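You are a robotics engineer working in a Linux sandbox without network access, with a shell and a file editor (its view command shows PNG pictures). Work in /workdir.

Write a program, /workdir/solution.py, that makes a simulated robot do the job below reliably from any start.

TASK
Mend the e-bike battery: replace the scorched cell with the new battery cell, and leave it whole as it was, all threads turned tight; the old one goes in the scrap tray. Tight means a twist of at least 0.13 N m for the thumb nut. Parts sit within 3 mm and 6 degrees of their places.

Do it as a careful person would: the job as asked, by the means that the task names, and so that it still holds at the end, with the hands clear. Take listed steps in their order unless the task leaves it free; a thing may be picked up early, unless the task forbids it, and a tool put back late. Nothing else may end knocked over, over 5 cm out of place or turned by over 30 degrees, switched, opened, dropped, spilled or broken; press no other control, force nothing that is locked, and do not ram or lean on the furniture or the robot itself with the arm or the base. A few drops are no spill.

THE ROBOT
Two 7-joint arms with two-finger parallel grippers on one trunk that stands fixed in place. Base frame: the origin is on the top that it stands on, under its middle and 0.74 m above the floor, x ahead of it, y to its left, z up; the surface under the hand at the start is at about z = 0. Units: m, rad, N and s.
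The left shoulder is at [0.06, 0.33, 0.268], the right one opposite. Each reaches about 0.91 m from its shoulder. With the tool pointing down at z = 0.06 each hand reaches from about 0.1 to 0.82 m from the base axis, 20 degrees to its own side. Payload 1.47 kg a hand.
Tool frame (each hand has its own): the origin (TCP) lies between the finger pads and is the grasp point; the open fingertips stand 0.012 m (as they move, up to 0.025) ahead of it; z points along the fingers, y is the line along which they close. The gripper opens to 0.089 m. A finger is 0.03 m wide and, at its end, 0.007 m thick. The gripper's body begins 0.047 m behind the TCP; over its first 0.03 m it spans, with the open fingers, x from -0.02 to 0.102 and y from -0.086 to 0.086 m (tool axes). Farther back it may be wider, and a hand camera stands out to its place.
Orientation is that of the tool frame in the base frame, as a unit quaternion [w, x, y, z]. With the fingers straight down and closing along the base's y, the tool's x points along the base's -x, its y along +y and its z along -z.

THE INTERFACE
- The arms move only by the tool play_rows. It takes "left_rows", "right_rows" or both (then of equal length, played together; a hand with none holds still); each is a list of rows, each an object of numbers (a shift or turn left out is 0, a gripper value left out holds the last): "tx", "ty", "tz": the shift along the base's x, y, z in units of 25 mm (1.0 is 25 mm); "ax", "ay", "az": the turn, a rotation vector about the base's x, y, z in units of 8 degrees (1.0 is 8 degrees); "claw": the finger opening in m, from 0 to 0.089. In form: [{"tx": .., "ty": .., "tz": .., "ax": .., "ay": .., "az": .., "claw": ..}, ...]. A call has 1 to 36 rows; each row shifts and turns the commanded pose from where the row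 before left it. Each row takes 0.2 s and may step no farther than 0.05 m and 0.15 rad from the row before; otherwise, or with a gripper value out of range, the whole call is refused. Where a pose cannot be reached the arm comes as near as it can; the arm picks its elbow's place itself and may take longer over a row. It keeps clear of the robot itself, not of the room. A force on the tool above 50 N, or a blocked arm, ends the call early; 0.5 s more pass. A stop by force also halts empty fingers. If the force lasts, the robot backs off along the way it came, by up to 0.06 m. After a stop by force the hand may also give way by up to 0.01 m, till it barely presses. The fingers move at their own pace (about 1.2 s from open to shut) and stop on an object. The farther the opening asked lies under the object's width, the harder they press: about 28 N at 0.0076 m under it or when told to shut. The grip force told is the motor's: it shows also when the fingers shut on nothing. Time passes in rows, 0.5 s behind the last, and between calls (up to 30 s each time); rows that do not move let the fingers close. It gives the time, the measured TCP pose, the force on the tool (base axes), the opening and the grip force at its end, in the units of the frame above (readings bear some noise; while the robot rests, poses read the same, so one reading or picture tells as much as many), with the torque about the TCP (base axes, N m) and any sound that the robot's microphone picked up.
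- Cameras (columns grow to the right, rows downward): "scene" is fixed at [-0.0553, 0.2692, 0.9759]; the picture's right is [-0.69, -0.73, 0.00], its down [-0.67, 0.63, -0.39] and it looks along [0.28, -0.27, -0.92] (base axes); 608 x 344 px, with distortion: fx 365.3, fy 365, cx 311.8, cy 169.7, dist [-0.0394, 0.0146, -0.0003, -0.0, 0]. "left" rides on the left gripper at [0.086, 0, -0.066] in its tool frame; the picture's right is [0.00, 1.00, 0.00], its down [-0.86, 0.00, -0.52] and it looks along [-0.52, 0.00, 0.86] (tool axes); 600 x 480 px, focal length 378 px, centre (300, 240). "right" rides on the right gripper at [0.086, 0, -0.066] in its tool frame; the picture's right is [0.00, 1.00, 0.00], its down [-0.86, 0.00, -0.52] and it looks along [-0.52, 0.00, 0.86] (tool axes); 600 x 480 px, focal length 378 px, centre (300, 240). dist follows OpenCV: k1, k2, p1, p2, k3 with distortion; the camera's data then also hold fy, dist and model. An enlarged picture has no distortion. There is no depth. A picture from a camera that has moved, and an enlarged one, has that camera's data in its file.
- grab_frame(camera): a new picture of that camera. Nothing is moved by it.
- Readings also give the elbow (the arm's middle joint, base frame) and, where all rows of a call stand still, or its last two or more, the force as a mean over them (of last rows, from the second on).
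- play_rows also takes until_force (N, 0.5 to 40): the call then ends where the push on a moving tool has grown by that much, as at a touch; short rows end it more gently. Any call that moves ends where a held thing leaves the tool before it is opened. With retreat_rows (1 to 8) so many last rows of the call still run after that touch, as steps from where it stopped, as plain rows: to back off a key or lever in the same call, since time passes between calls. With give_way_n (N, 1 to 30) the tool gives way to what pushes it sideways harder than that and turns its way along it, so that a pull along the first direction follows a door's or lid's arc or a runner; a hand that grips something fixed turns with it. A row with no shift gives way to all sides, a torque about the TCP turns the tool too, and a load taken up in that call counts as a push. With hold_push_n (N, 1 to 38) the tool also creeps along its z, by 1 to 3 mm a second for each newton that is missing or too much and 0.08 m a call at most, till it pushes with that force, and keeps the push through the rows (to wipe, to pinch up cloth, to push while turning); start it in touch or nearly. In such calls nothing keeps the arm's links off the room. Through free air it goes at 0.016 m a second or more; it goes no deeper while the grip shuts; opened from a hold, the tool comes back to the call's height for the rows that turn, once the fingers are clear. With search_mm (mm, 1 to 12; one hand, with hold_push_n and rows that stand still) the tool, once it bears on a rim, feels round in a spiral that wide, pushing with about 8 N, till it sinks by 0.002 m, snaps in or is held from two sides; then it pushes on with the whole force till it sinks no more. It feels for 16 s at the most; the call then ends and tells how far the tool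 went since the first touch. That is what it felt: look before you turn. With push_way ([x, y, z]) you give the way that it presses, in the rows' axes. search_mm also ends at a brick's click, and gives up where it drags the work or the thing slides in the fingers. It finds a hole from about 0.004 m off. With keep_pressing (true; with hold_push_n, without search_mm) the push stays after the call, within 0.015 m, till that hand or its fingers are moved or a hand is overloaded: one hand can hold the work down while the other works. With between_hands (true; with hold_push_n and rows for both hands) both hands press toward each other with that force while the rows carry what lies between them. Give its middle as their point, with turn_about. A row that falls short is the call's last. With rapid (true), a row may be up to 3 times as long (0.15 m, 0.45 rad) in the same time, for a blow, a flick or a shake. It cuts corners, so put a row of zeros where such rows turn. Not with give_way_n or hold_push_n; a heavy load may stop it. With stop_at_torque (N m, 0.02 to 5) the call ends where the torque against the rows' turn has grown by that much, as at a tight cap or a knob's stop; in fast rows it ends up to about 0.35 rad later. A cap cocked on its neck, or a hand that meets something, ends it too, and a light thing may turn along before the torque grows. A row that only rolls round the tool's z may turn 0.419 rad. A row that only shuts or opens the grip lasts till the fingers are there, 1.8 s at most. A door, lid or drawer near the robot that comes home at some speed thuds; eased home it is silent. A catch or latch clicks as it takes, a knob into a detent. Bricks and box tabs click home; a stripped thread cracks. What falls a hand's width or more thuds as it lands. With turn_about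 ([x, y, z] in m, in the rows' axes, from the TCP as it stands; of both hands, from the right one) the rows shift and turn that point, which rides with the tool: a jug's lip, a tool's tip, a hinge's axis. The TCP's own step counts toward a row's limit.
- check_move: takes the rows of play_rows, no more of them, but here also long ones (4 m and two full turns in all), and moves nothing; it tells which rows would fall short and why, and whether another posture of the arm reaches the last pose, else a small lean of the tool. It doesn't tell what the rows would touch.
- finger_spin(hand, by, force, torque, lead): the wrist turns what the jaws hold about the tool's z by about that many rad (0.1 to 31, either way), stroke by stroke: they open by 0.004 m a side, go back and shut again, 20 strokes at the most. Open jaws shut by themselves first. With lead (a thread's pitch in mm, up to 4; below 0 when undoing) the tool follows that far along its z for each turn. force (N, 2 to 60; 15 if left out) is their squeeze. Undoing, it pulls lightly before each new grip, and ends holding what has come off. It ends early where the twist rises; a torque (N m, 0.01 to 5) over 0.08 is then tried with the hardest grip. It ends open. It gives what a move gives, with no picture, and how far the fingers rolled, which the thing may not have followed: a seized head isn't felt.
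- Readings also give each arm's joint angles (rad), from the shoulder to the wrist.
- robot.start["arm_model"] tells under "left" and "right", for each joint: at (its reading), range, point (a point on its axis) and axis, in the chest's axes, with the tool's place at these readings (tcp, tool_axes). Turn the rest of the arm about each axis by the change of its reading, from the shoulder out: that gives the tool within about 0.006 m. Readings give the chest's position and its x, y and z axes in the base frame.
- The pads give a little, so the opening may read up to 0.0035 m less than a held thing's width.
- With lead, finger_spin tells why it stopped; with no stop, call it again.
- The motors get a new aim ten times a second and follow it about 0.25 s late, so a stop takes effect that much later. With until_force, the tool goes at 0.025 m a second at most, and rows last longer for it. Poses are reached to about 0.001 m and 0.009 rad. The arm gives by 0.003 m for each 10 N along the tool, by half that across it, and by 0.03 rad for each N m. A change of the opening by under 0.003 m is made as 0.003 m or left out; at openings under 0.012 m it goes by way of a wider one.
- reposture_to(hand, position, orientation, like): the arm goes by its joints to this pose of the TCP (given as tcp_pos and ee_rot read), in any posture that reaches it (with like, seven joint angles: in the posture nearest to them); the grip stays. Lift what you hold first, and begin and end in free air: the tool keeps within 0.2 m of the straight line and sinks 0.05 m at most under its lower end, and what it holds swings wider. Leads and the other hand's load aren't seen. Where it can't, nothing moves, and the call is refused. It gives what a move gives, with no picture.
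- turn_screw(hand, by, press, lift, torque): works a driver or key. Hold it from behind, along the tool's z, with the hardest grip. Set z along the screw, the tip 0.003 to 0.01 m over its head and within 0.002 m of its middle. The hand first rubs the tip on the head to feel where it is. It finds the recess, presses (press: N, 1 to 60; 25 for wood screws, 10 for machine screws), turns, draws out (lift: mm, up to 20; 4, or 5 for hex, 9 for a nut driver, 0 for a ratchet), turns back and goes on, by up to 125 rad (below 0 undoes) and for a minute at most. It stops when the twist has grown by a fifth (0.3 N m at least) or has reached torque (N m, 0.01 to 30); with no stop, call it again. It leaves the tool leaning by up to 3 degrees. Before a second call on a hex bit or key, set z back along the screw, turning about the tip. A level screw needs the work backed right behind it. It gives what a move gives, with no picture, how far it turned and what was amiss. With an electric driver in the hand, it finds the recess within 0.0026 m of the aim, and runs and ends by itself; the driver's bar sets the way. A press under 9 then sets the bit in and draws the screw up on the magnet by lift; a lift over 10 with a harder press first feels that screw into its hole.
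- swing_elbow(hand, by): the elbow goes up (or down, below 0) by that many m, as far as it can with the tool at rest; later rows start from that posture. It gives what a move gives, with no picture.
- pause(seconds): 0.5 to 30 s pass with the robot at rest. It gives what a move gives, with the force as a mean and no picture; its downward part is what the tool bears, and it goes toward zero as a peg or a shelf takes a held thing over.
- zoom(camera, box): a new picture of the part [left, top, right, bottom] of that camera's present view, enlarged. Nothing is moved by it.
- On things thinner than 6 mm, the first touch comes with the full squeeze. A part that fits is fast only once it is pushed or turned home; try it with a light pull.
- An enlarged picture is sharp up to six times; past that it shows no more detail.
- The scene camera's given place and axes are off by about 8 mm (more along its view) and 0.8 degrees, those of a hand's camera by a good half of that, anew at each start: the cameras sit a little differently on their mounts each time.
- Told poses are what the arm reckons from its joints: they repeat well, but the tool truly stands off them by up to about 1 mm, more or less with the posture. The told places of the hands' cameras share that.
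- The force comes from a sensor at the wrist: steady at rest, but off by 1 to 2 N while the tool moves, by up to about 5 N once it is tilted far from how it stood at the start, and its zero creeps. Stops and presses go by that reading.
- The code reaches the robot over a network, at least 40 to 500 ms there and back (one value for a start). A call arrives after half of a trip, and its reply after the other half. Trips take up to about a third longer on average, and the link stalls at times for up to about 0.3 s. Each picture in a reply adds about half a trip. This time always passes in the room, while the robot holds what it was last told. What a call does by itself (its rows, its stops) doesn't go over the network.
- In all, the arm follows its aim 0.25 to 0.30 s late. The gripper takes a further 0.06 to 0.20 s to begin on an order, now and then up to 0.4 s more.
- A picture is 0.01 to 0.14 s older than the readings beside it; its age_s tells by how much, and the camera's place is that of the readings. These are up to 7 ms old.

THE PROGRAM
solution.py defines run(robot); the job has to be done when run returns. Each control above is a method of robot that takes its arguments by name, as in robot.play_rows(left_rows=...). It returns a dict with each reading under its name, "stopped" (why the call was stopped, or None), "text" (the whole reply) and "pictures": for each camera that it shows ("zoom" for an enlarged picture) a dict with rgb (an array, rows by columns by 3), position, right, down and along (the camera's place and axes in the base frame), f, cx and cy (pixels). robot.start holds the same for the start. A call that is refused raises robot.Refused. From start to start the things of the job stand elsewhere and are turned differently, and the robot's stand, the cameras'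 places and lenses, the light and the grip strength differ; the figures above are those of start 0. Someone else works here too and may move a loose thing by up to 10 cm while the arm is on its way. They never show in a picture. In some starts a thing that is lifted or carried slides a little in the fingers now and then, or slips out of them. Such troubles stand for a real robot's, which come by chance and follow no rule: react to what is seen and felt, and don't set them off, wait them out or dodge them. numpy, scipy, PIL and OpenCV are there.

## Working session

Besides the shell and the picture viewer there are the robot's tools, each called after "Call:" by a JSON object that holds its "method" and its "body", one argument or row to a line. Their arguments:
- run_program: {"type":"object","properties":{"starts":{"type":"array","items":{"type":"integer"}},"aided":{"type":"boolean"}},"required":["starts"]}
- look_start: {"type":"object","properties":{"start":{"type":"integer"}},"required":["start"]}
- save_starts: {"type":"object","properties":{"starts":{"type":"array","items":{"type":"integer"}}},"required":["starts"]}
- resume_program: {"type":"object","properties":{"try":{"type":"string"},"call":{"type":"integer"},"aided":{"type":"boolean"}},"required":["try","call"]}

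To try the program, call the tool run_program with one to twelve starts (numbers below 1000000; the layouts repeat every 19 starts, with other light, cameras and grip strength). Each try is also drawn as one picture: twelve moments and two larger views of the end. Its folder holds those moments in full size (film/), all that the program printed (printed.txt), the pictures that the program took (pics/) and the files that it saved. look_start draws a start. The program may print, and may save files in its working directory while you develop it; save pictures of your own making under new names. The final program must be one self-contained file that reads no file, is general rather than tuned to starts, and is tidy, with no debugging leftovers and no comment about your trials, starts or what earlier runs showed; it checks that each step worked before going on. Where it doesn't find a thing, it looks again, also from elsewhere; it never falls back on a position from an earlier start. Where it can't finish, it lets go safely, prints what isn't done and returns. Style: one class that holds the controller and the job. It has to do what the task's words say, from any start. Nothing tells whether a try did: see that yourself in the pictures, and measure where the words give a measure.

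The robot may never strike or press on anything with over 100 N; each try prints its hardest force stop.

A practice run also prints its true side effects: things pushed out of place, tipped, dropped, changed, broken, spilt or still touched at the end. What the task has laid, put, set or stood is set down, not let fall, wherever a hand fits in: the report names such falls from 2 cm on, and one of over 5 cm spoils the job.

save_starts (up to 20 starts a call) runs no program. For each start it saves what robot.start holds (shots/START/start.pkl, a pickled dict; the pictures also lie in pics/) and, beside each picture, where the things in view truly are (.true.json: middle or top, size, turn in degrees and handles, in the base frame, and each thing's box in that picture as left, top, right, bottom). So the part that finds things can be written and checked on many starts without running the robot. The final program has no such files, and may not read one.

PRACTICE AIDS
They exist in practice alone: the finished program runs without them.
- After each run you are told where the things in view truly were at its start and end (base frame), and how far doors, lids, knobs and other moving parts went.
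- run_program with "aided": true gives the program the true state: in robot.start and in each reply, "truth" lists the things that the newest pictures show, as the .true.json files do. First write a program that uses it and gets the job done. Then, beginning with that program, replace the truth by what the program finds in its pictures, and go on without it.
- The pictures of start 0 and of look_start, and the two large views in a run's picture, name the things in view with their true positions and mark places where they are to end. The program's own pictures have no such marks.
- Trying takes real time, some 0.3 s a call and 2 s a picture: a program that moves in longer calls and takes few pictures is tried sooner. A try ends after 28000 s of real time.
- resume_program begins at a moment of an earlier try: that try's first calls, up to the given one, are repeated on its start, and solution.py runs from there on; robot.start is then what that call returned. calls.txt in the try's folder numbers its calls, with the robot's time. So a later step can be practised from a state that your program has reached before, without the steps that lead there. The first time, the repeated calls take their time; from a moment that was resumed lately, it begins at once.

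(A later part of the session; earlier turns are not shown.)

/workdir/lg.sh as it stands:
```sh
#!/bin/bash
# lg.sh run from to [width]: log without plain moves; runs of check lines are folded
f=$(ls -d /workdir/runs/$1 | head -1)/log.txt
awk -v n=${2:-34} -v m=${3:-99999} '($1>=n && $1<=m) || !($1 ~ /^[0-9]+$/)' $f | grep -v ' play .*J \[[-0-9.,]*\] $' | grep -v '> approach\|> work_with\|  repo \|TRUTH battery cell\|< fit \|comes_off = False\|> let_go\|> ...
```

View /workdir/tmp/a.png

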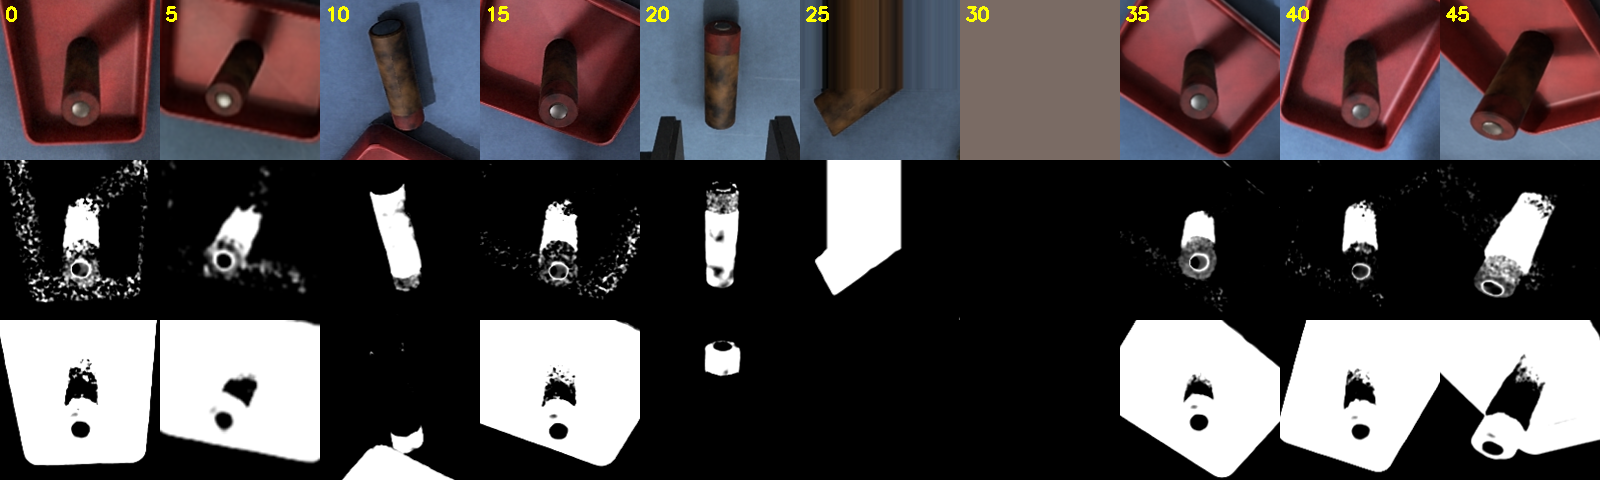

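```bash
cd /workdir; ./lg.sh 045_start238 345 485 190 | grep -v 'check:\|checks\|approach =' | head -40; echo; ./lg.sh 045_start239 524 560 190 | grep -v 'check:\|checks\|approach =' | head -30; grep 'fit cover' runs/045_start232/log.txt | awk '$1>=60 && $1<=84' | sed 's/  */ /g' | cut -c1-170 | tail -12
```

```text
 346 728.6 > seat [[[0.2745 0.0293 0.201 -89.6337 -0.0583], [0.2745 0.0293 0.0837 -89.6337 -0.0583]]] 0.0045
 347 728.6 INJECT cover 38 of 46
 349 739.0 play 6 aim [0.401 -0.3998 0.102 -180.5356 0.] at [0.2613, 0.0105, 0.2009] w 0.0664 g 0.1 F [0.3, 0.5, 0.9] J [0.8,-0.2,0.2,2.3,0.1,1.0,-0.8] !! heard: thud
 350 740.8 < approach RAISED the cover slipped out of the fingers
 350 740.8 < seat RAISED the cover slipped out of the fingers
 350 740.8 < put_on RAISED the cover slipped out of the fingers
 350 740.8 > recover
 353 743.0 < spot cover [<view 353>] [0.2613 0.0102 0.1768 -75.7096 0.1106] 0.3 = None (7.7s)
 356 753.8 TRUTH contact rail [0.274, 0.031, 0.083] -90.0 0
 356 753.8 TRUTH thumb nut [0.275, -0.107, 0.094] -157.0 0
 356 753.8 TRUTH battery cover [0.205, -0.034, 0.053] -82.0 43
 356 753.8 TRUTH scorched cell [0.146, -0.099, 0.039] -111.0 0
 356 753.8 TRUTH scrap tray [0.145, -0.098, 0.013] 10.0 0
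 356 753.8 < spot cover [<view 356>] [0.2613 0.0102 0.1768 -75.7096 0.1106] 0.3 0.4 = None (7.8s)
 359 765.0 < spot cover [<view 356>, <view 359>] [0.2613 0.0102 0.1768 -75.7096 0.1106] 0.3 0.4 = None (10.3s)
 362 777.8 TRUTH thumb nut [0.275, 0.167, 0.094] 20.0 0
 362 777.8 < spot cover [<view 359>, <view 362>] [0.2613 0.0102 0.1768 -75.7096 0.1106] 0.3 0.4 = [0.1871 -0.0355 0.046 -81.5981 0.] (8.1s)
 362 777.8 > put_on cover
 362 777.8 > fetch cover 0
 362 777.8 > pick cover ~ 0.089
 366 791.0 TRUTH thumb nut [0.275, -0.107, 0.094] -157.0 0
 366 791.0 < spot cover [<view 366>] [0.1871 -0.0355 0.046 -81.5981 0.] 0.14 = None (1.0s)
 369 795.7 < spot cover [<view 369>] [0.1871 -0.0355 0.046 -81.5981 0.] 0.3 0.4 = None (8.4s)
 372 807.3 < spot cover [<view 369>, <view 372>] [0.1871 -0.0355 0.046 -81.5981 0.] 0.3 0.4 = None (10.6s)
 375 821.3 < spot cover [<view 372>, <view 375>] [0.1871 -0.0355 0.046 -81.5981 0.] 0.3 0.4 = None (9.5s)
 378 834.1 < spot cover [<view 375>, <view 378>] [0.1871 -0.0355 0.046 -81.5981 0.] 0.8 0.4 = None (30.3s)
 381 866.4 < spot cover [<view 378>, <view 381>] [0.1871 -0.0355 0.046 -81.5981 0.] 0.8 0.4 = None (33.3s)
 384 898.9 < spot cover [<view 381>, <view 384>] [0.1871 -0.0355 0.046 -81.5981 0.] 0.8 0.4 = [0.2063 -0.027 0.046 -82.6621 0.] (33.0s)
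 384 898.9 < pick = False (127.3s)
 384 898.9 > pick cover ~ 0.066
 388 935.0 < spot cover [<view 388>] [0.2063 -0.027 0.046 -82.6621 0.] 0.14 = None (1.1s)
 391 939.7 < spot cover [<view 391>] [0.2063 -0.027 0.046 -82.6621 0.] 0.3 0.4 = None (8.4s)
 394 950.6 < spot cover [<view 391>, <view 394>] [0.2063 -0.027 0.046 -82.6621 0.] 0.3 0.4 = None (11.0s)
 397 965.0 < spot cover [<view 394>, <view 397>] [0.2063 -0.027 0.046 -82.6621 0.] 0.3 0.4 = None (10.5s)
 400 978.0 < spot cover [<view 397>, <view 400>] [0.2063 -0.027 0.046 -82.6621 0.] 0.8 0.4 = None (32.6s)
 403 1010.5 < spot cover [<view 400>, <view 403>] [0.2063 -0.027 0.046 -82.6621 0.] 0.8 0.4 = [0.2144 -0.0358 0.0968 -82.3457 -20.] (35.1s)
 406 1045.8 < spot cover [<view 406>] [0.2144 -0.0358 0.0968 -82.3457 -20.] 0.14 = None (2.8s)
 409 1054.8 < spot cover [<view 409>] [0.2144 -0.0358 0.0968 -82.3457 -20.] 0.3 0.4 = None (11.4s)
 412 1068.7 < spot cover [<view 409>, <view 412>] [0.2144 -0.0358 0.0968 -82.3457 -20.] 0.3 0.4 = None (13.0s)
 415 1085.0 < spot cover [<view 412>, <view 415>] [0.2144 -0.0358 0.0968 -82.3457 -20.] 0.3 0.4 = None (13.1s)

 524 874.8 > seat [[[0.1745 0.1294 0.201 -90.2165 0.0923], [0.1745 0.1294 0.0841 -90.2165 0.0923]]] 0.0045
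 525 874.8 INJECT cover 5 of 38
 527 879.5 < approach RAISED the cover slipped out of the fingers
 527 879.5 < seat RAISED the cover slipped out of the fingers
 527 879.5 < put_on RAISED the cover slipped out of the fingers
 527 879.5 > recover
 530 881.8 TRUTH battery cover [0.367, -0.318, 0.028] -155.0 90
 530 881.8 < spot cover [<view 530>] [0.2883 -0.2196 0.1043 -178.0521 -0.0019] 0.3 = [0.4003 -0.2824 0.046 -155.1322 0.] (6.0s)
 530 881.8 > put_on cover
 530 881.8 > fetch cover 0
 530 881.8 > pick cover ~ 0.089
 534 892.0 < spot cover [<view 534>] [0.4003 -0.2824 0.046 -155.1322 0.] 0.14 = None (1.1s)
 537 896.3 TRUTH contact rail [0.174, 0.13, 0.083] -90.0 0
 537 896.3 TRUTH thumb nut [0.175, -0.007, 0.094] 90.0 0
 537 896.3 < spot cover [<view 537>] [0.4003 -0.2824 0.046 -155.1322 0.] 0.3 0.4 = [0.3841 -0.2954 0.046 -154.9745 0.] (5.8s)
 540 905.1 < spot cover [<view 540>] [0.3841 -0.2954 0.046 -154.9745 0.] 0.14 = None (1.1s)
 543 909.2 < spot cover [<view 543>] [0.3841 -0.2954 0.046 -154.9745 0.] 0.3 0.4 = [0.3846 -0.2951 0.046 -154.9512 0.] (6.0s)
 551 923.7 < spot cover [<view 551>] [0.3846 -0.2951 0.046 -154.9512 0.] 0.14 = None (1.0s)
 554 927.7 < spot cover [<view 554>] [0.3846 -0.2951 0.046 -154.9512 0.] 0.3 0.4 = [0.3844 -0.2953 0.046 -154.9799 0.] (6.1s)
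 559 939.1 < pick RAISED the cover does not stay in sight
 559 939.1 < fetch RAISED the cover does not stay in sight
 559 939.1 < put_on RAISED the cover does not stay in sight
 559 939.1 > recover
 73 115.6 < fit cover [<view 73>] [ 0.0243 0.3188 0.0646 -187.7012 23. ] = [[ 0.0265 0.3198 0.0559 -190.5457 14.9254], 0.3291] 
 73 115.6 < fit cover [<view 73>] [ 0.0265 0.3198 0.046 -190.5457 0. ] = [[ 0.0265 0.3202 0.046 -189.7802 0. ], 0] 
 73 115.6 < fit cover [<view 73>] [ 0.2277 0.1812 0.06 -92. 0. ] = [[ 0.224 0.1817 0.06 -91.1956 0. ], 0.5837] 
 73 115.6 < fit cover [<view 73>] [ 0.224 0.1817 0.06 -91.1956 0. ] = [[ 0.224 0.1817 0.06 -91.1984 0. ], 0.5815] 
 78 129.9 < fit cover [<view 78>] [ 0.224 0.1817 0.06 -91.1956 0. ] = [[ 0.225 0.1691 0.06 -90.0042 0. ], 0.8419] 
 81 132.3 < fit cover [<view 81>] [ 0.232 0.1337 0.06 -96. 0. ] = [[ 0.2265 0.1406 0.06 -89.9542 0. ], 0] 
 81 132.3 < fit cover [<view 81>] [ 0.2 0.2337 0.06 -76. 0. ] = [[ 0.219 0.2421 0.06 -86.9055 0. ], 0.05172] 
 81 132.3 < fit cover [<view 81>] [ 0.2264 0.1806 0.06 -89.9542 0. ] = [[ 0.2237 0.1772 0.06 -90.0937 0. ], 0.5872] 
 81 132.3 < fit cover [<view 81>] [ 0.2136 0.342 0.06 -86.9055 0. ] = [[ 0.2136 0.342 0.06 -86.9055 0. ], 0] 
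 81 132.3 < fit cover [<view 81>] [ 0.26 0.2177 0.046 -112. 0. ] = [[ 0.2506 0.2234 0.046 -105.548 0. ], 0.05172] 
 81 132.3 < fit cover [<view 81>] [ 0.2774 0.3197 0.046 -105.548 0. ] = [[ 0.2774 0.3194 0.046 -105.5369 0. ], 0.02778] 
 84 135.5 < fit cover [<view 84>] [ 0.2237 0.1772 0.06 -90.0937 0. ] = [[ 0.225 0.1695 0.06 -89.9865 0. ], 0.7875] 
```

```bash
cd /workdir; python - <<'E'
import glob,re,collections
C=collections.Counter(); tot=0; starts=collections.defaultdict(list); full=set()
for f in sorted(glob.glob('/workdir/runs/0[1-4]*/log.txt')):
    L=open(f).read().split('\n'); inj=-99; last=-99; st=f.split('start')[1].split('/')[0]
    if not L or not re.match(r'\s*\d+',L[0]): continue
    n=0
    for l in L:
        m=re.match(r'\s*(\d+) ',l)
        if not m: continue
        n=int(m[1])
        if 'INJECT' in l: inj=n
        m=re.search(r'RAISED the (.*) slipped',l)
        if m and n-inj>5 and n-last>3:
            last=n; starts[st].append((f[14:17],m[1],n))
    if n>250: full.add(st)
for k,v in starts.items(): print(k,v)
print(len(full))
E
```

```text
1 [('021', 'new cell', 200)]
0 [('023', 'new cell', 191)]
17 [('025', 'second nut', 231)]
18 [('025', 'cover', 48), ('025', 'second nut', 143), ('025', 'bar', 162)]
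198 [('032', 'first nut', 90), ('032', 'second nut', 129), ('039', 'bar', 152)]
204 [('032', 'cover', 346), ('032', 'cover', 371)]
202 [('039', 'cover', 51), ('039', 'old cell', 290), ('039', 'new cell', 488)]
211 [('042', 'cover', 52), ('042', 'new cell', 198), ('042', 'new cell', 257)]
213 [('042', 'bar', 151)]
214 [('042', 'bar', 254)]
229 [('045', 'bar', 246), ('045', 'first nut', 335)]
233 [('045', 'new cell', 198)]
49
```

```bash
cd /workdir; ./lg.sh 045_start241 195 245 230 | head -50
```

```text
 197 383.9 < approach = [[0.0932 0.4621 0.1377 32.8905 30.], [0.0764 0.4513 0.103 32.8905 30.], [0.0596 0.4404 0.0684 32.8905 30.], [0.0596 0.4404 0.0764 32.8905 30.], [0.0806 0.454 0.1197 32.8905 30.]] 
 198 383.9 < spot new cell [<view 198>] [0.0546 0.4371 0.035 -180. 0.] 0.14 = [0.0549 0.4367 0.035 -180. 0.] 
 206 391.8 > put_aside
 206 391.8 > put ~
 215 398.3 INJECT new cell 5 of 54
 217 402.2 play 1 aim [0.0809 0.4535 0.1197 32.8905 30.] at [0.1805, 0.4697, 0.1406] w 0.0 g 23.2 F [-0.4, -0.1, 0.1] J [-0.3,-0.6,-0.2,2.8,-0.4,1.4,2.7] !! heard: thud
 217 402.2 < approach RAISED the new cell slipped out of the fingers
 217 402.2 < put RAISED the new cell slipped out of the fingers
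 217 402.2 < put_aside RAISED the new cell slipped out of the fingers
 217 402.2 < fit_new_cell RAISED the new cell slipped out of the fingers
 217 402.2 > recover
 218 403.6 play 1 aim [0.1805 0.4697 0.1406 -15.0612 30.2053] at [0.1805, 0.4697, 0.1406] w 0.0401 g 0.0 F [-0.5, -0.2, 0.2] J [-0.3,-0.6,-0.2,2.8,-0.4,1.4,2.7] !! heard: thud
 220 404.3 TRUTH cell block [0.226, 0.51, 0.011] -90.0 0
 220 404.3 < spot new cell [<view 220>] [0.1746 0.4713 0.1072 -15.0612 0.2053] 0.3 = None (3.3s)
 228 416.7 < approach = [[0.38 0.33 0.36 -180. 0.]] 
 229 416.7 < spot new cell [<view 229>] [0.1746 0.4713 0.1072 -15.0612 0.2053] 0.3 0.4 = [0.1901 0.2223 0.0105 -151.9585 -90.] (3.9s)
 229 416.7 > fit_new_cell
 229 416.7 > fetch new cell 0
 232 426.4 > pick new cell ~ 0.032
 233 427.2 < pick = False 
 233 427.2 > pick new cell ~ 0.032
 234 428.0 < pick = False 
 234 428.0 > pick new cell ~ 0.089
 235 429.6 < pick = False 
 237 433.5 > pick new cell ~ 0.032
 238 434.5 < pick = False 
 238 434.5 > pick new cell ~ 0.032
 239 435.4 < pick = False 
 239 435.4 > pick new cell ~ 0.089
 240 437.2 < pick = False 
 240 437.2 < fetch RAISED there is no way to the new cell
 240 437.2 < fit_new_cell RAISED there is no way to the new cell
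 240 437.2 > recover
 242 438.8 > fit_new_cell
 242 438.8 > fetch new cell 0
 245 443.4 > pick new cell ~ 0.032
```

```bash
cd /workdir; ./lg.sh 045_start229 395 441 250 | head -50; ./lg.sh 045_start233 478 500 250
```

```text
 402 791.8 > seat [[[0.2755 0.0277 0.201 -90.4363 0.0449], [0.2755 0.0277 0.0843 -90.4363 0.0449]]] 0.0045
 404 799.7 < approach = [[0.2755 0.0277 0.201 -90.4363 0.0449], [0.2755 0.0277 0.0843 -90.4363 0.0449]] (0.6s)
 404 799.7 > measure_load
 405 799.7 < sag <view 405> [0.2742 0.0274 0.1771 -90.6819 0.2278] = 0.007875 
 407 807.1 play 34 {'until_force': 3.0} aim [0.2755 0.0277 0.0663 -90.4363 0.] at [0.2755, 0.0278, 0.0927] w 0.056 g 27.6 F [-0.1, 1.0, -1.1] J [0.9,0.0,0.1,2.4,-0.0,0.7,-0.5] !! stopped in row 29: touch
 407 807.1 < touch_down [0.2755 0.0277 0.0843 -90.4363 0.] = 0.008368 
 408 808.2 play 7 {'until_force': 6} aim [0.2755 0.0277 0.0663 -90.4363 0.] at [0.2765, 0.0278, 0.0922] w 0.056 g 27.7 F [-0.2, 0.1, -0.2] J [0.9,0.1,0.1,2.4,-0.0,0.7,-0.5] !! stopped in row 3: touch
 408 808.2 < touch_down [0.2755 0.0277 0.0843 -90.4363 0.] 6 = 0.007868 
 409 814.1 play 3 {'hold_push_n': 8, 'search_mm': 5, 'push_way': [0, 0, -1]} aim [0.2765 0.0278 0.0922 -90.1621 -0.0005] at [0.2757, 0.0264, 0.0915] w 0.056 g 27.2 F [0.4, 1.9, -1.2] J [0.9,0.0,0.1,2.4,-0.0,0.7,-0.5] !! the right tool went since the 
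 411 817.8 < seat RAISED the cover does not go into its seat
 411 817.8 < put_on RAISED the cover does not go into its seat
 411 817.8 > recover
 411 817.8 > put_aside
 411 817.8 > put ~
 413 821.0 < approach = [[0.39 0.08 0.107 -90.1558 0.], [0.39 0.08 0.07 -90.1558 0.], [0.39 0.08 0.15 -90.1558 0.], [0.39 0.08 0.07 -90.1558 0.]] 
 414 823.7 play 14 {'until_force': 3.0} aim [0.39 0.08 0.052 -90.1558 0.] at [0.3906, 0.08, 0.0763] w 0.056 g 27.5 F [0.0, 0.7, -1.3] J [0.8,0.4,0.1,2.0,-0.1,0.7,-0.6] !! stopped in row 10: touch
 414 823.7 < touch_down [0.39 0.08 0.07 -90.1558 0.] = 0.0063 
 415 824.9 play 6 {'until_force': 8} aim [0.39 0.08 0.052 -90.1558 0.] at [0.3909, 0.0802, 0.0761] w 0.056 g 27.3 F [-0.1, 0.5, -1.5] J [0.8,0.4,0.1,2.0,-0.1,0.7,-0.6] !! stopped in row 3: touch
 415 824.9 < touch_down [0.39 0.08 0.07 -90.1558 0.] 8 = 0.0061 
 418 827.5 < spot cover [<view 418>] [0.3909 0.0803 0.0521 -90.081 0.] 0.14 = [0.3902 0.0824 0.046 -89.9266 0.] (1.2s)
 418 827.5 > put_on cover
 418 827.5 > fetch cover 0
 418 827.5 > pick cover ~ 0.089
 421 831.7 < approach = [[0.3902 0.0824 0.27 -89.9266 0.], [0.3902 0.0824 0.18 -89.9266 0.], [0.3902 0.0824 0.07 -89.9266 0.], [0.3902 0.0824 0.092 -89.9266 0.], [0.3902 0.0824 0.102 -89.9266 0.]] 
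 422 831.7 < spot cover [<view 422>] [0.3902 0.0824 0.046 -89.9266 0.] 0.14 = [0.3902 0.0818 0.046 -89.9425 0.] (1.0s)
 430 842.5 > seat [[[0.2755 0.0277 0.201 -90.4363 0.0449], [0.2755 0.0277 0.0843 -90.4363 0.0449]]] 0.0045
 432 845.9 < approach = [[0.2755 0.0277 0.201 -90.4363 0.0449], [0.2755 0.0277 0.0843 -90.4363 0.0449]] 
 432 845.9 > measure_load
 433 845.9 < sag <view 433> [0.2751 0.0276 0.1774 -90.5628 0.3725] = 0.001965 
 435 853.7 play 34 {'until_force': 3.0} aim [0.2755 0.0277 0.0663 -90.4363 0.] at [0.276, 0.0285, 0.0863] w 0.056 g 27.7 F [0.0, 1.4, -1.8] J [0.8,0.1,0.2,2.4,-0.0,0.7,-0.5] !! stopped in row 31: touch
 435 853.7 < touch_down [0.2755 0.0277 0.0843 -90.4363 0.] = 0.001968 
 436 855.6 play 10 {'until_force': 33} aim [0.276 0.0285 0.0563 -90.324 0.2429] at [0.2758, 0.0288, 0.0846] w 0.056 g 27.1 F [1.6, 2.9, -5.0] J [0.8,0.1,0.2,2.4,-0.0,0.6,-0.5] !! heard: snap | stopped in row 7: touch
 440 863.0 < approach = [[0.38 -0.33 0.36 -180. 0.]] 
 441 864.1 repo 0 {'position': [0.38, -0.33, 0.38], 'like': [0.0, -0.5, 0.0, 2.1, 0.0, 1.5, 0.0]} aim [0.38 -0.33 0.36 -180. 0.] at [0.3802, -0.3299, 0.3803] w 0.0887 g 0.0 F [0.3, 0.9, 0.0] J [0.0,-0.5,0.0,2.1,0.0,1.6,0.0] 
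 441 864.1 END real 1088 s lens [-0.0053 -0.0022 0.0029 0.001 -0.0026 -0.0017]
 481 930.7 < approach = [[0.1505 -0.047 0.18 -89.9661 0.], [0.1504 0.063 0.18 -89.9661 0.], [0.1504 0.063 0.07 -89.9661 0.], [0.1504 0.063 0.092 -89.9661 0.], [0.1504 0.063 0.102 -89.9661 0.]] 
 482 930.7 < spot cover [<view 482>] [0.1504 0.063 0.046 -89.9661 0.] 0.14 = [0.1501 0.0613 0.046 -89.936 0.] (1.0s)
 485 933.7 TRUTH thumb nut [0.275, 0.043, 0.094] -147.0 0
 487 936.4 play 8 {'until_force': 4} aim [0.1501 0.0613 0.07 -89.936 0.] at [0.1508, 0.0613, 0.1043] w 0.0888 g 0.3 F [0.8, -0.3, 1.9] J [0.3,-0.0,1.0,2.5,0.1,0.7,-0.3] !! stopped in row 3: touch
 487 936.4 < pick RAISED the fingers met something on the way to the cover
 487 936.4 < fetch RAISED the fingers met something on the way to the cover
 487 936.4 < put_on RAISED the fingers met something on the way to the cover
 487 936.4 > recover
 489 938.5 > put_on cover
 489 938.5 > fetch cover 0
 489 938.5 > pick cover ~ 0.089
 497 951.6 < approach = [[0.15 0.1713 0.18 -269.936 0.], [0.1501 0.0613 0.18 -269.936 0.], [0.1501 0.0613 0.07 -269.936 0.], [0.1501 0.0613 0.092 -269.936 0.], [0.1501 0.0613 0.102 -269.936 0.]] 
 498 951.6 TRUTH battery cover [0.125, 0.0, 0.046] -90.0 0
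 498 951.6 < spot cover [<view 498>] [0.1501 0.0613 0.046 -89.936 0.] 0.14 = [0.1256 -0.0004 0.046 -90.1257 0.] (1.0s)
```

```bash
cd /workdir; python - <<'E'
import glob,re,collections,numpy as np
D=collections.defaultdict(list)
for f in sorted(glob.glob('/workdir/runs/04[45]*/log.txt')+glob.glob('/workdir/runs/039*/log.txt')):
    if any(s in f for s in ('232','235','238','239','241')): continue
    sh=[]
    for l in open(f):
        m=re.search(r'< fit (.*?) [\[<].*, ([0-9.]+)\] *(\(.*s\))? *$',l)
        if m: sh.append(float(m[2])); continue
        m=re.search(r'< spot (.*?) [\[<].*\] ([0-9. ]+)= (None)?',l)
        if m: D[m[1].replace('first ','').replace('second ',''),m[2]].append(round(max(sh or [0]),2))
        sh=[]
for k,v in sorted(D.items()): print(k,len(v),sorted(v)[:14])
E
```

```text
('bar', '0.14 ') 47 [0.0, 0.81, 0.92, 0.92, 0.92, 0.96, 0.97, 0.97, 0.97, 0.98, 0.98, 0.98, 0.98, 0.98]
('bar', '0.3 ') 3 [0.96, 0.99, 0.99]
('bar', '0.3 0.4 ') 3 [0.92, 0.98, 0.98]
('cover', '0.14 ') 72 [0.05, 0.1, 0.16, 0.16, 0.16, 0.21, 0.21, 0.21, 0.21, 0.21, 0.21, 0.21, 0.21, 0.21]
('cover', '0.3 ') 2 [0.96, 0.98]
('cover', '0.3 0.4 ') 26 [0.98, 0.98, 0.98, 0.98, 0.98, 0.99, 0.99, 0.99, 0.99, 0.99, 0.99, 0.99, 0.99, 0.99]
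('cover', '0.8 0.2 ') 15 [0.55, 0.59, 0.59, 0.6, 0.6, 0.6, 0.67, 0.68, 0.74, 0.75, 0.75, 0.76, 0.77, 0.78]
('new cell', '0.14 ') 45 [0, 0.15, 0.69, 0.71, 0.74, 0.76, 0.77, 0.8, 0.83, 0.87, 0.87, 0.88, 0.91, 0.91]
('new cell', '0.3 ') 4 [0.71, 0.94, 0.94, 0.96]
('new cell', '0.3 0.4 ') 2 [0.58, 0.87]
('new cell', '0.8 0.2 ') 15 [0.46, 0.63, 0.64, 0.69, 0.7, 0.7, 0.71, 0.77, 0.81, 0.84, 0.86, 0.86, 0.88, 0.9]
('nut', '0.14 ') 87 [0.73, 0.77, 0.8, 0.8, 0.82, 0.88, 0.91, 0.91, 0.91, 0.93, 0.95, 0.95, 0.95, 0.95]
('nut', '0.3 ') 7 [1.0, 1.0, 1.0, 1.0, 1.0, 1.0, 1.0]
('old cell', '0.14 ') 17 [0.41, 0.41, 0.45, 0.46, 0.48, 0.49, 0.5, 0.55, 0.55, 0.57, 0.57, 0.58, 0.59, 0.59]
('old cell', '0.3 ') 1 [0.52]
('old cell', '0.3 0.4 ') 8 [0.45, 0.46, 0.54, 0.61, 0.62, 0.64, 0.69, 0.73]
('tray', '0.14 ') 34 [0.33, 0.33, 0.39, 0.56, 0.58, 0.66, 0.73, 0.73, 0.74, 0.75, 0.75, 0.75, 0.76, 0.76]
('tray', '0.3 0.4 ') 6 [0.28, 0.33, 0.34, 0.35, 0.4, 0.46]
('tray', '0.8 0.2 ') 15 [0.55, 0.69, 0.72, 0.74, 0.74, 0.75, 0.76, 0.77, 0.78, 0.79, 0.82, 0.82, 0.83, 0.84]
('tray', '0.8 0.4 ') 3 [0, 0, 0.41]
```

```bash
cd /workdir; grep -H 'spot cover.* 0.14 = None\|spot tray.*None' runs/04[45]*/log.txt runs/039*/log.txt | grep -v '232\|235\|238\|239_\|start239\|241' | sed 's/runs.//; s/.log.txt:/ /; s/  */ /g' | cut -c1-130 | head -40
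```

```text
039_start198 212 419.6 < spot tray [<view 212>] [ 0.2561 -0.2478 0.013 -81.7136 0. ] 0.14 = None 
039_start199 178 400.5 < spot tray [<view 178>] [ 0.1425 -0.1096 0.013 -58.0715 0. ] 0.14 = None 
039_start199 181 404.2 < spot tray [<view 181>] [ 0.1425 -0.1096 0.013 -58.0715 0. ] 0.3 0.4 = None 
039_start199 184 407.2 < spot tray [<view 181>, <view 184>] [ 0.1425 -0.1096 0.013 -58.0715 0. ] 0.3 0.4 = None 
039_start199 187 410.8 < spot tray [<view 184>, <view 187>] [ 0.1425 -0.1096 0.013 -58.0715 0. ] 0.3 0.4 = None 
039_start199 190 413.8 < spot tray [<view 187>, <view 190>] [ 0.1425 -0.1096 0.013 -58.0715 0. ] 0.8 0.4 = None (1.2s)
039_start199 193 418.4 < spot tray [<view 190>, <view 193>] [ 0.1425 -0.1096 0.013 -58.0715 0. ] 0.8 0.4 = None (1.1s)
039_start200 55 89.4 < spot cover [<view 55>] [ 0.361 -0.3398 0.0468 -180.6877 0. ] 0.14 = None (1.2s)
039_start200 189 395.9 < spot tray [<view 189>] [ 0.1468 -0.0969 0.013 -169.1809 0. ] 0.14 = None 
039_start200 192 399.5 < spot tray [<view 192>] [ 0.1468 -0.0969 0.013 -169.1809 0. ] 0.3 0.4 = None 
039_start200 344 737.2 < spot cover [<view 344>] [ 0.361 -0.3379 0.046 -180.2823 0. ] 0.14 = None (1.1s)
039_start200 350 745.2 < spot cover [<view 350>] [ 0.3613 -0.3381 0.046 -180.247 0. ] 0.14 = None (1.1s)
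039_start200 356 753.3 < spot cover [<view 356>] [ 0.3607 -0.338 0.046 -180.2626 0. ] 0.14 = None (1.2s)
039_start200 362 761.4 < spot cover [<view 362>] [ 0.361 -0.338 0.046 -180.2764 0. ] 0.14 = None (1.1s)
039_start200 368 769.6 < spot cover [<view 368>] [ 0.3611 -0.3381 0.046 -180.3962 0. ] 0.14 = None (1.1s)
039_start200 379 781.3 < spot cover [<view 379>] [ 0.3609 -0.3381 0.046 -180.3393 0. ] 0.14 = None (1.3s)
039_start200 385 789.6 < spot cover [<view 385>] [ 0.3611 -0.338 0.046 -180.3472 0. ] 0.14 = None (1.1s)
039_start200 391 797.6 < spot cover [<view 391>] [ 0.361 -0.3381 0.046 -180.2971 0. ] 0.14 = None (1.2s)
039_start200 397 805.8 < spot cover [<view 397>] [ 0.3611 -0.3382 0.046 -180.2833 0. ] 0.14 = None (1.0s)
039_start200 403 813.7 < spot cover [<view 403>] [ 0.3609 -0.3379 0.046 -180.3758 0. ] 0.14 = None (1.0s)
039_start200 414 825.4 < spot cover [<view 414>] [ 0.3605 -0.3379 0.046 -180.3659 0. ] 0.14 = None (1.0s)
039_start200 420 833.5 < spot cover [<view 420>] [ 0.361 -0.3383 0.046 -180.3559 0. ] 0.14 = None (1.1s)
039_start200 426 841.7 < spot cover [<view 426>] [ 0.3611 -0.338 0.046 -180.2712 0. ] 0.14 = None (1.2s)
039_start200 432 850.0 < spot cover [<view 432>] [ 0.3609 -0.338 0.046 -180.3626 0. ] 0.14 = None (1.1s)
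039_start200 438 858.1 < spot cover [<view 438>] [ 0.3608 -0.3381 0.046 -180.269 0. ] 0.14 = None (1.0s)
039_start200 449 869.7 < spot cover [<view 449>] [ 0.3613 -0.3378 0.046 -180.3152 0. ] 0.14 = None (1.2s)
039_start200 455 877.9 < spot cover [<view 455>] [ 0.3614 -0.338 0.046 -180.2741 0. ] 0.14 = None (1.2s)
039_start200 461 886.2 < spot cover [<view 461>] [ 0.3611 -0.338 0.046 -180.3119 0. ] 0.14 = None (1.1s)
039_start200 467 893.9 < spot cover [<view 467>] [ 0.3611 -0.338 0.046 -180.2815 0. ] 0.14 = None (1.1s)
039_start200 473 902.0 < spot cover [<view 473>] [ 0.361 -0.338 0.046 -180.2744 0. ] 0.14 = None (1.0s)
039_start200 484 913.5 < spot cover [<view 484>] [ 0.3613 -0.3379 0.046 -180.2658 0. ] 0.14 = None (1.0s)
039_start200 490 921.4 < spot cover [<view 490>] [ 0.3609 -0.3381 0.046 -180.2704 0. ] 0.14 = None (1.2s)
039_start200 496 929.4 < spot cover [<view 496>] [ 0.3609 -0.3381 0.046 -180.3749 0. ] 0.14 = None (1.2s)
039_start200 502 937.5 < spot cover [<view 502>] [ 0.3609 -0.3381 0.046 -180.2983 0. ] 0.14 = None (1.1s)
039_start200 508 945.8 < spot cover [<view 508>] [ 0.3609 -0.3381 0.046 -180.376 0. ] 0.14 = None (1.1s)
```

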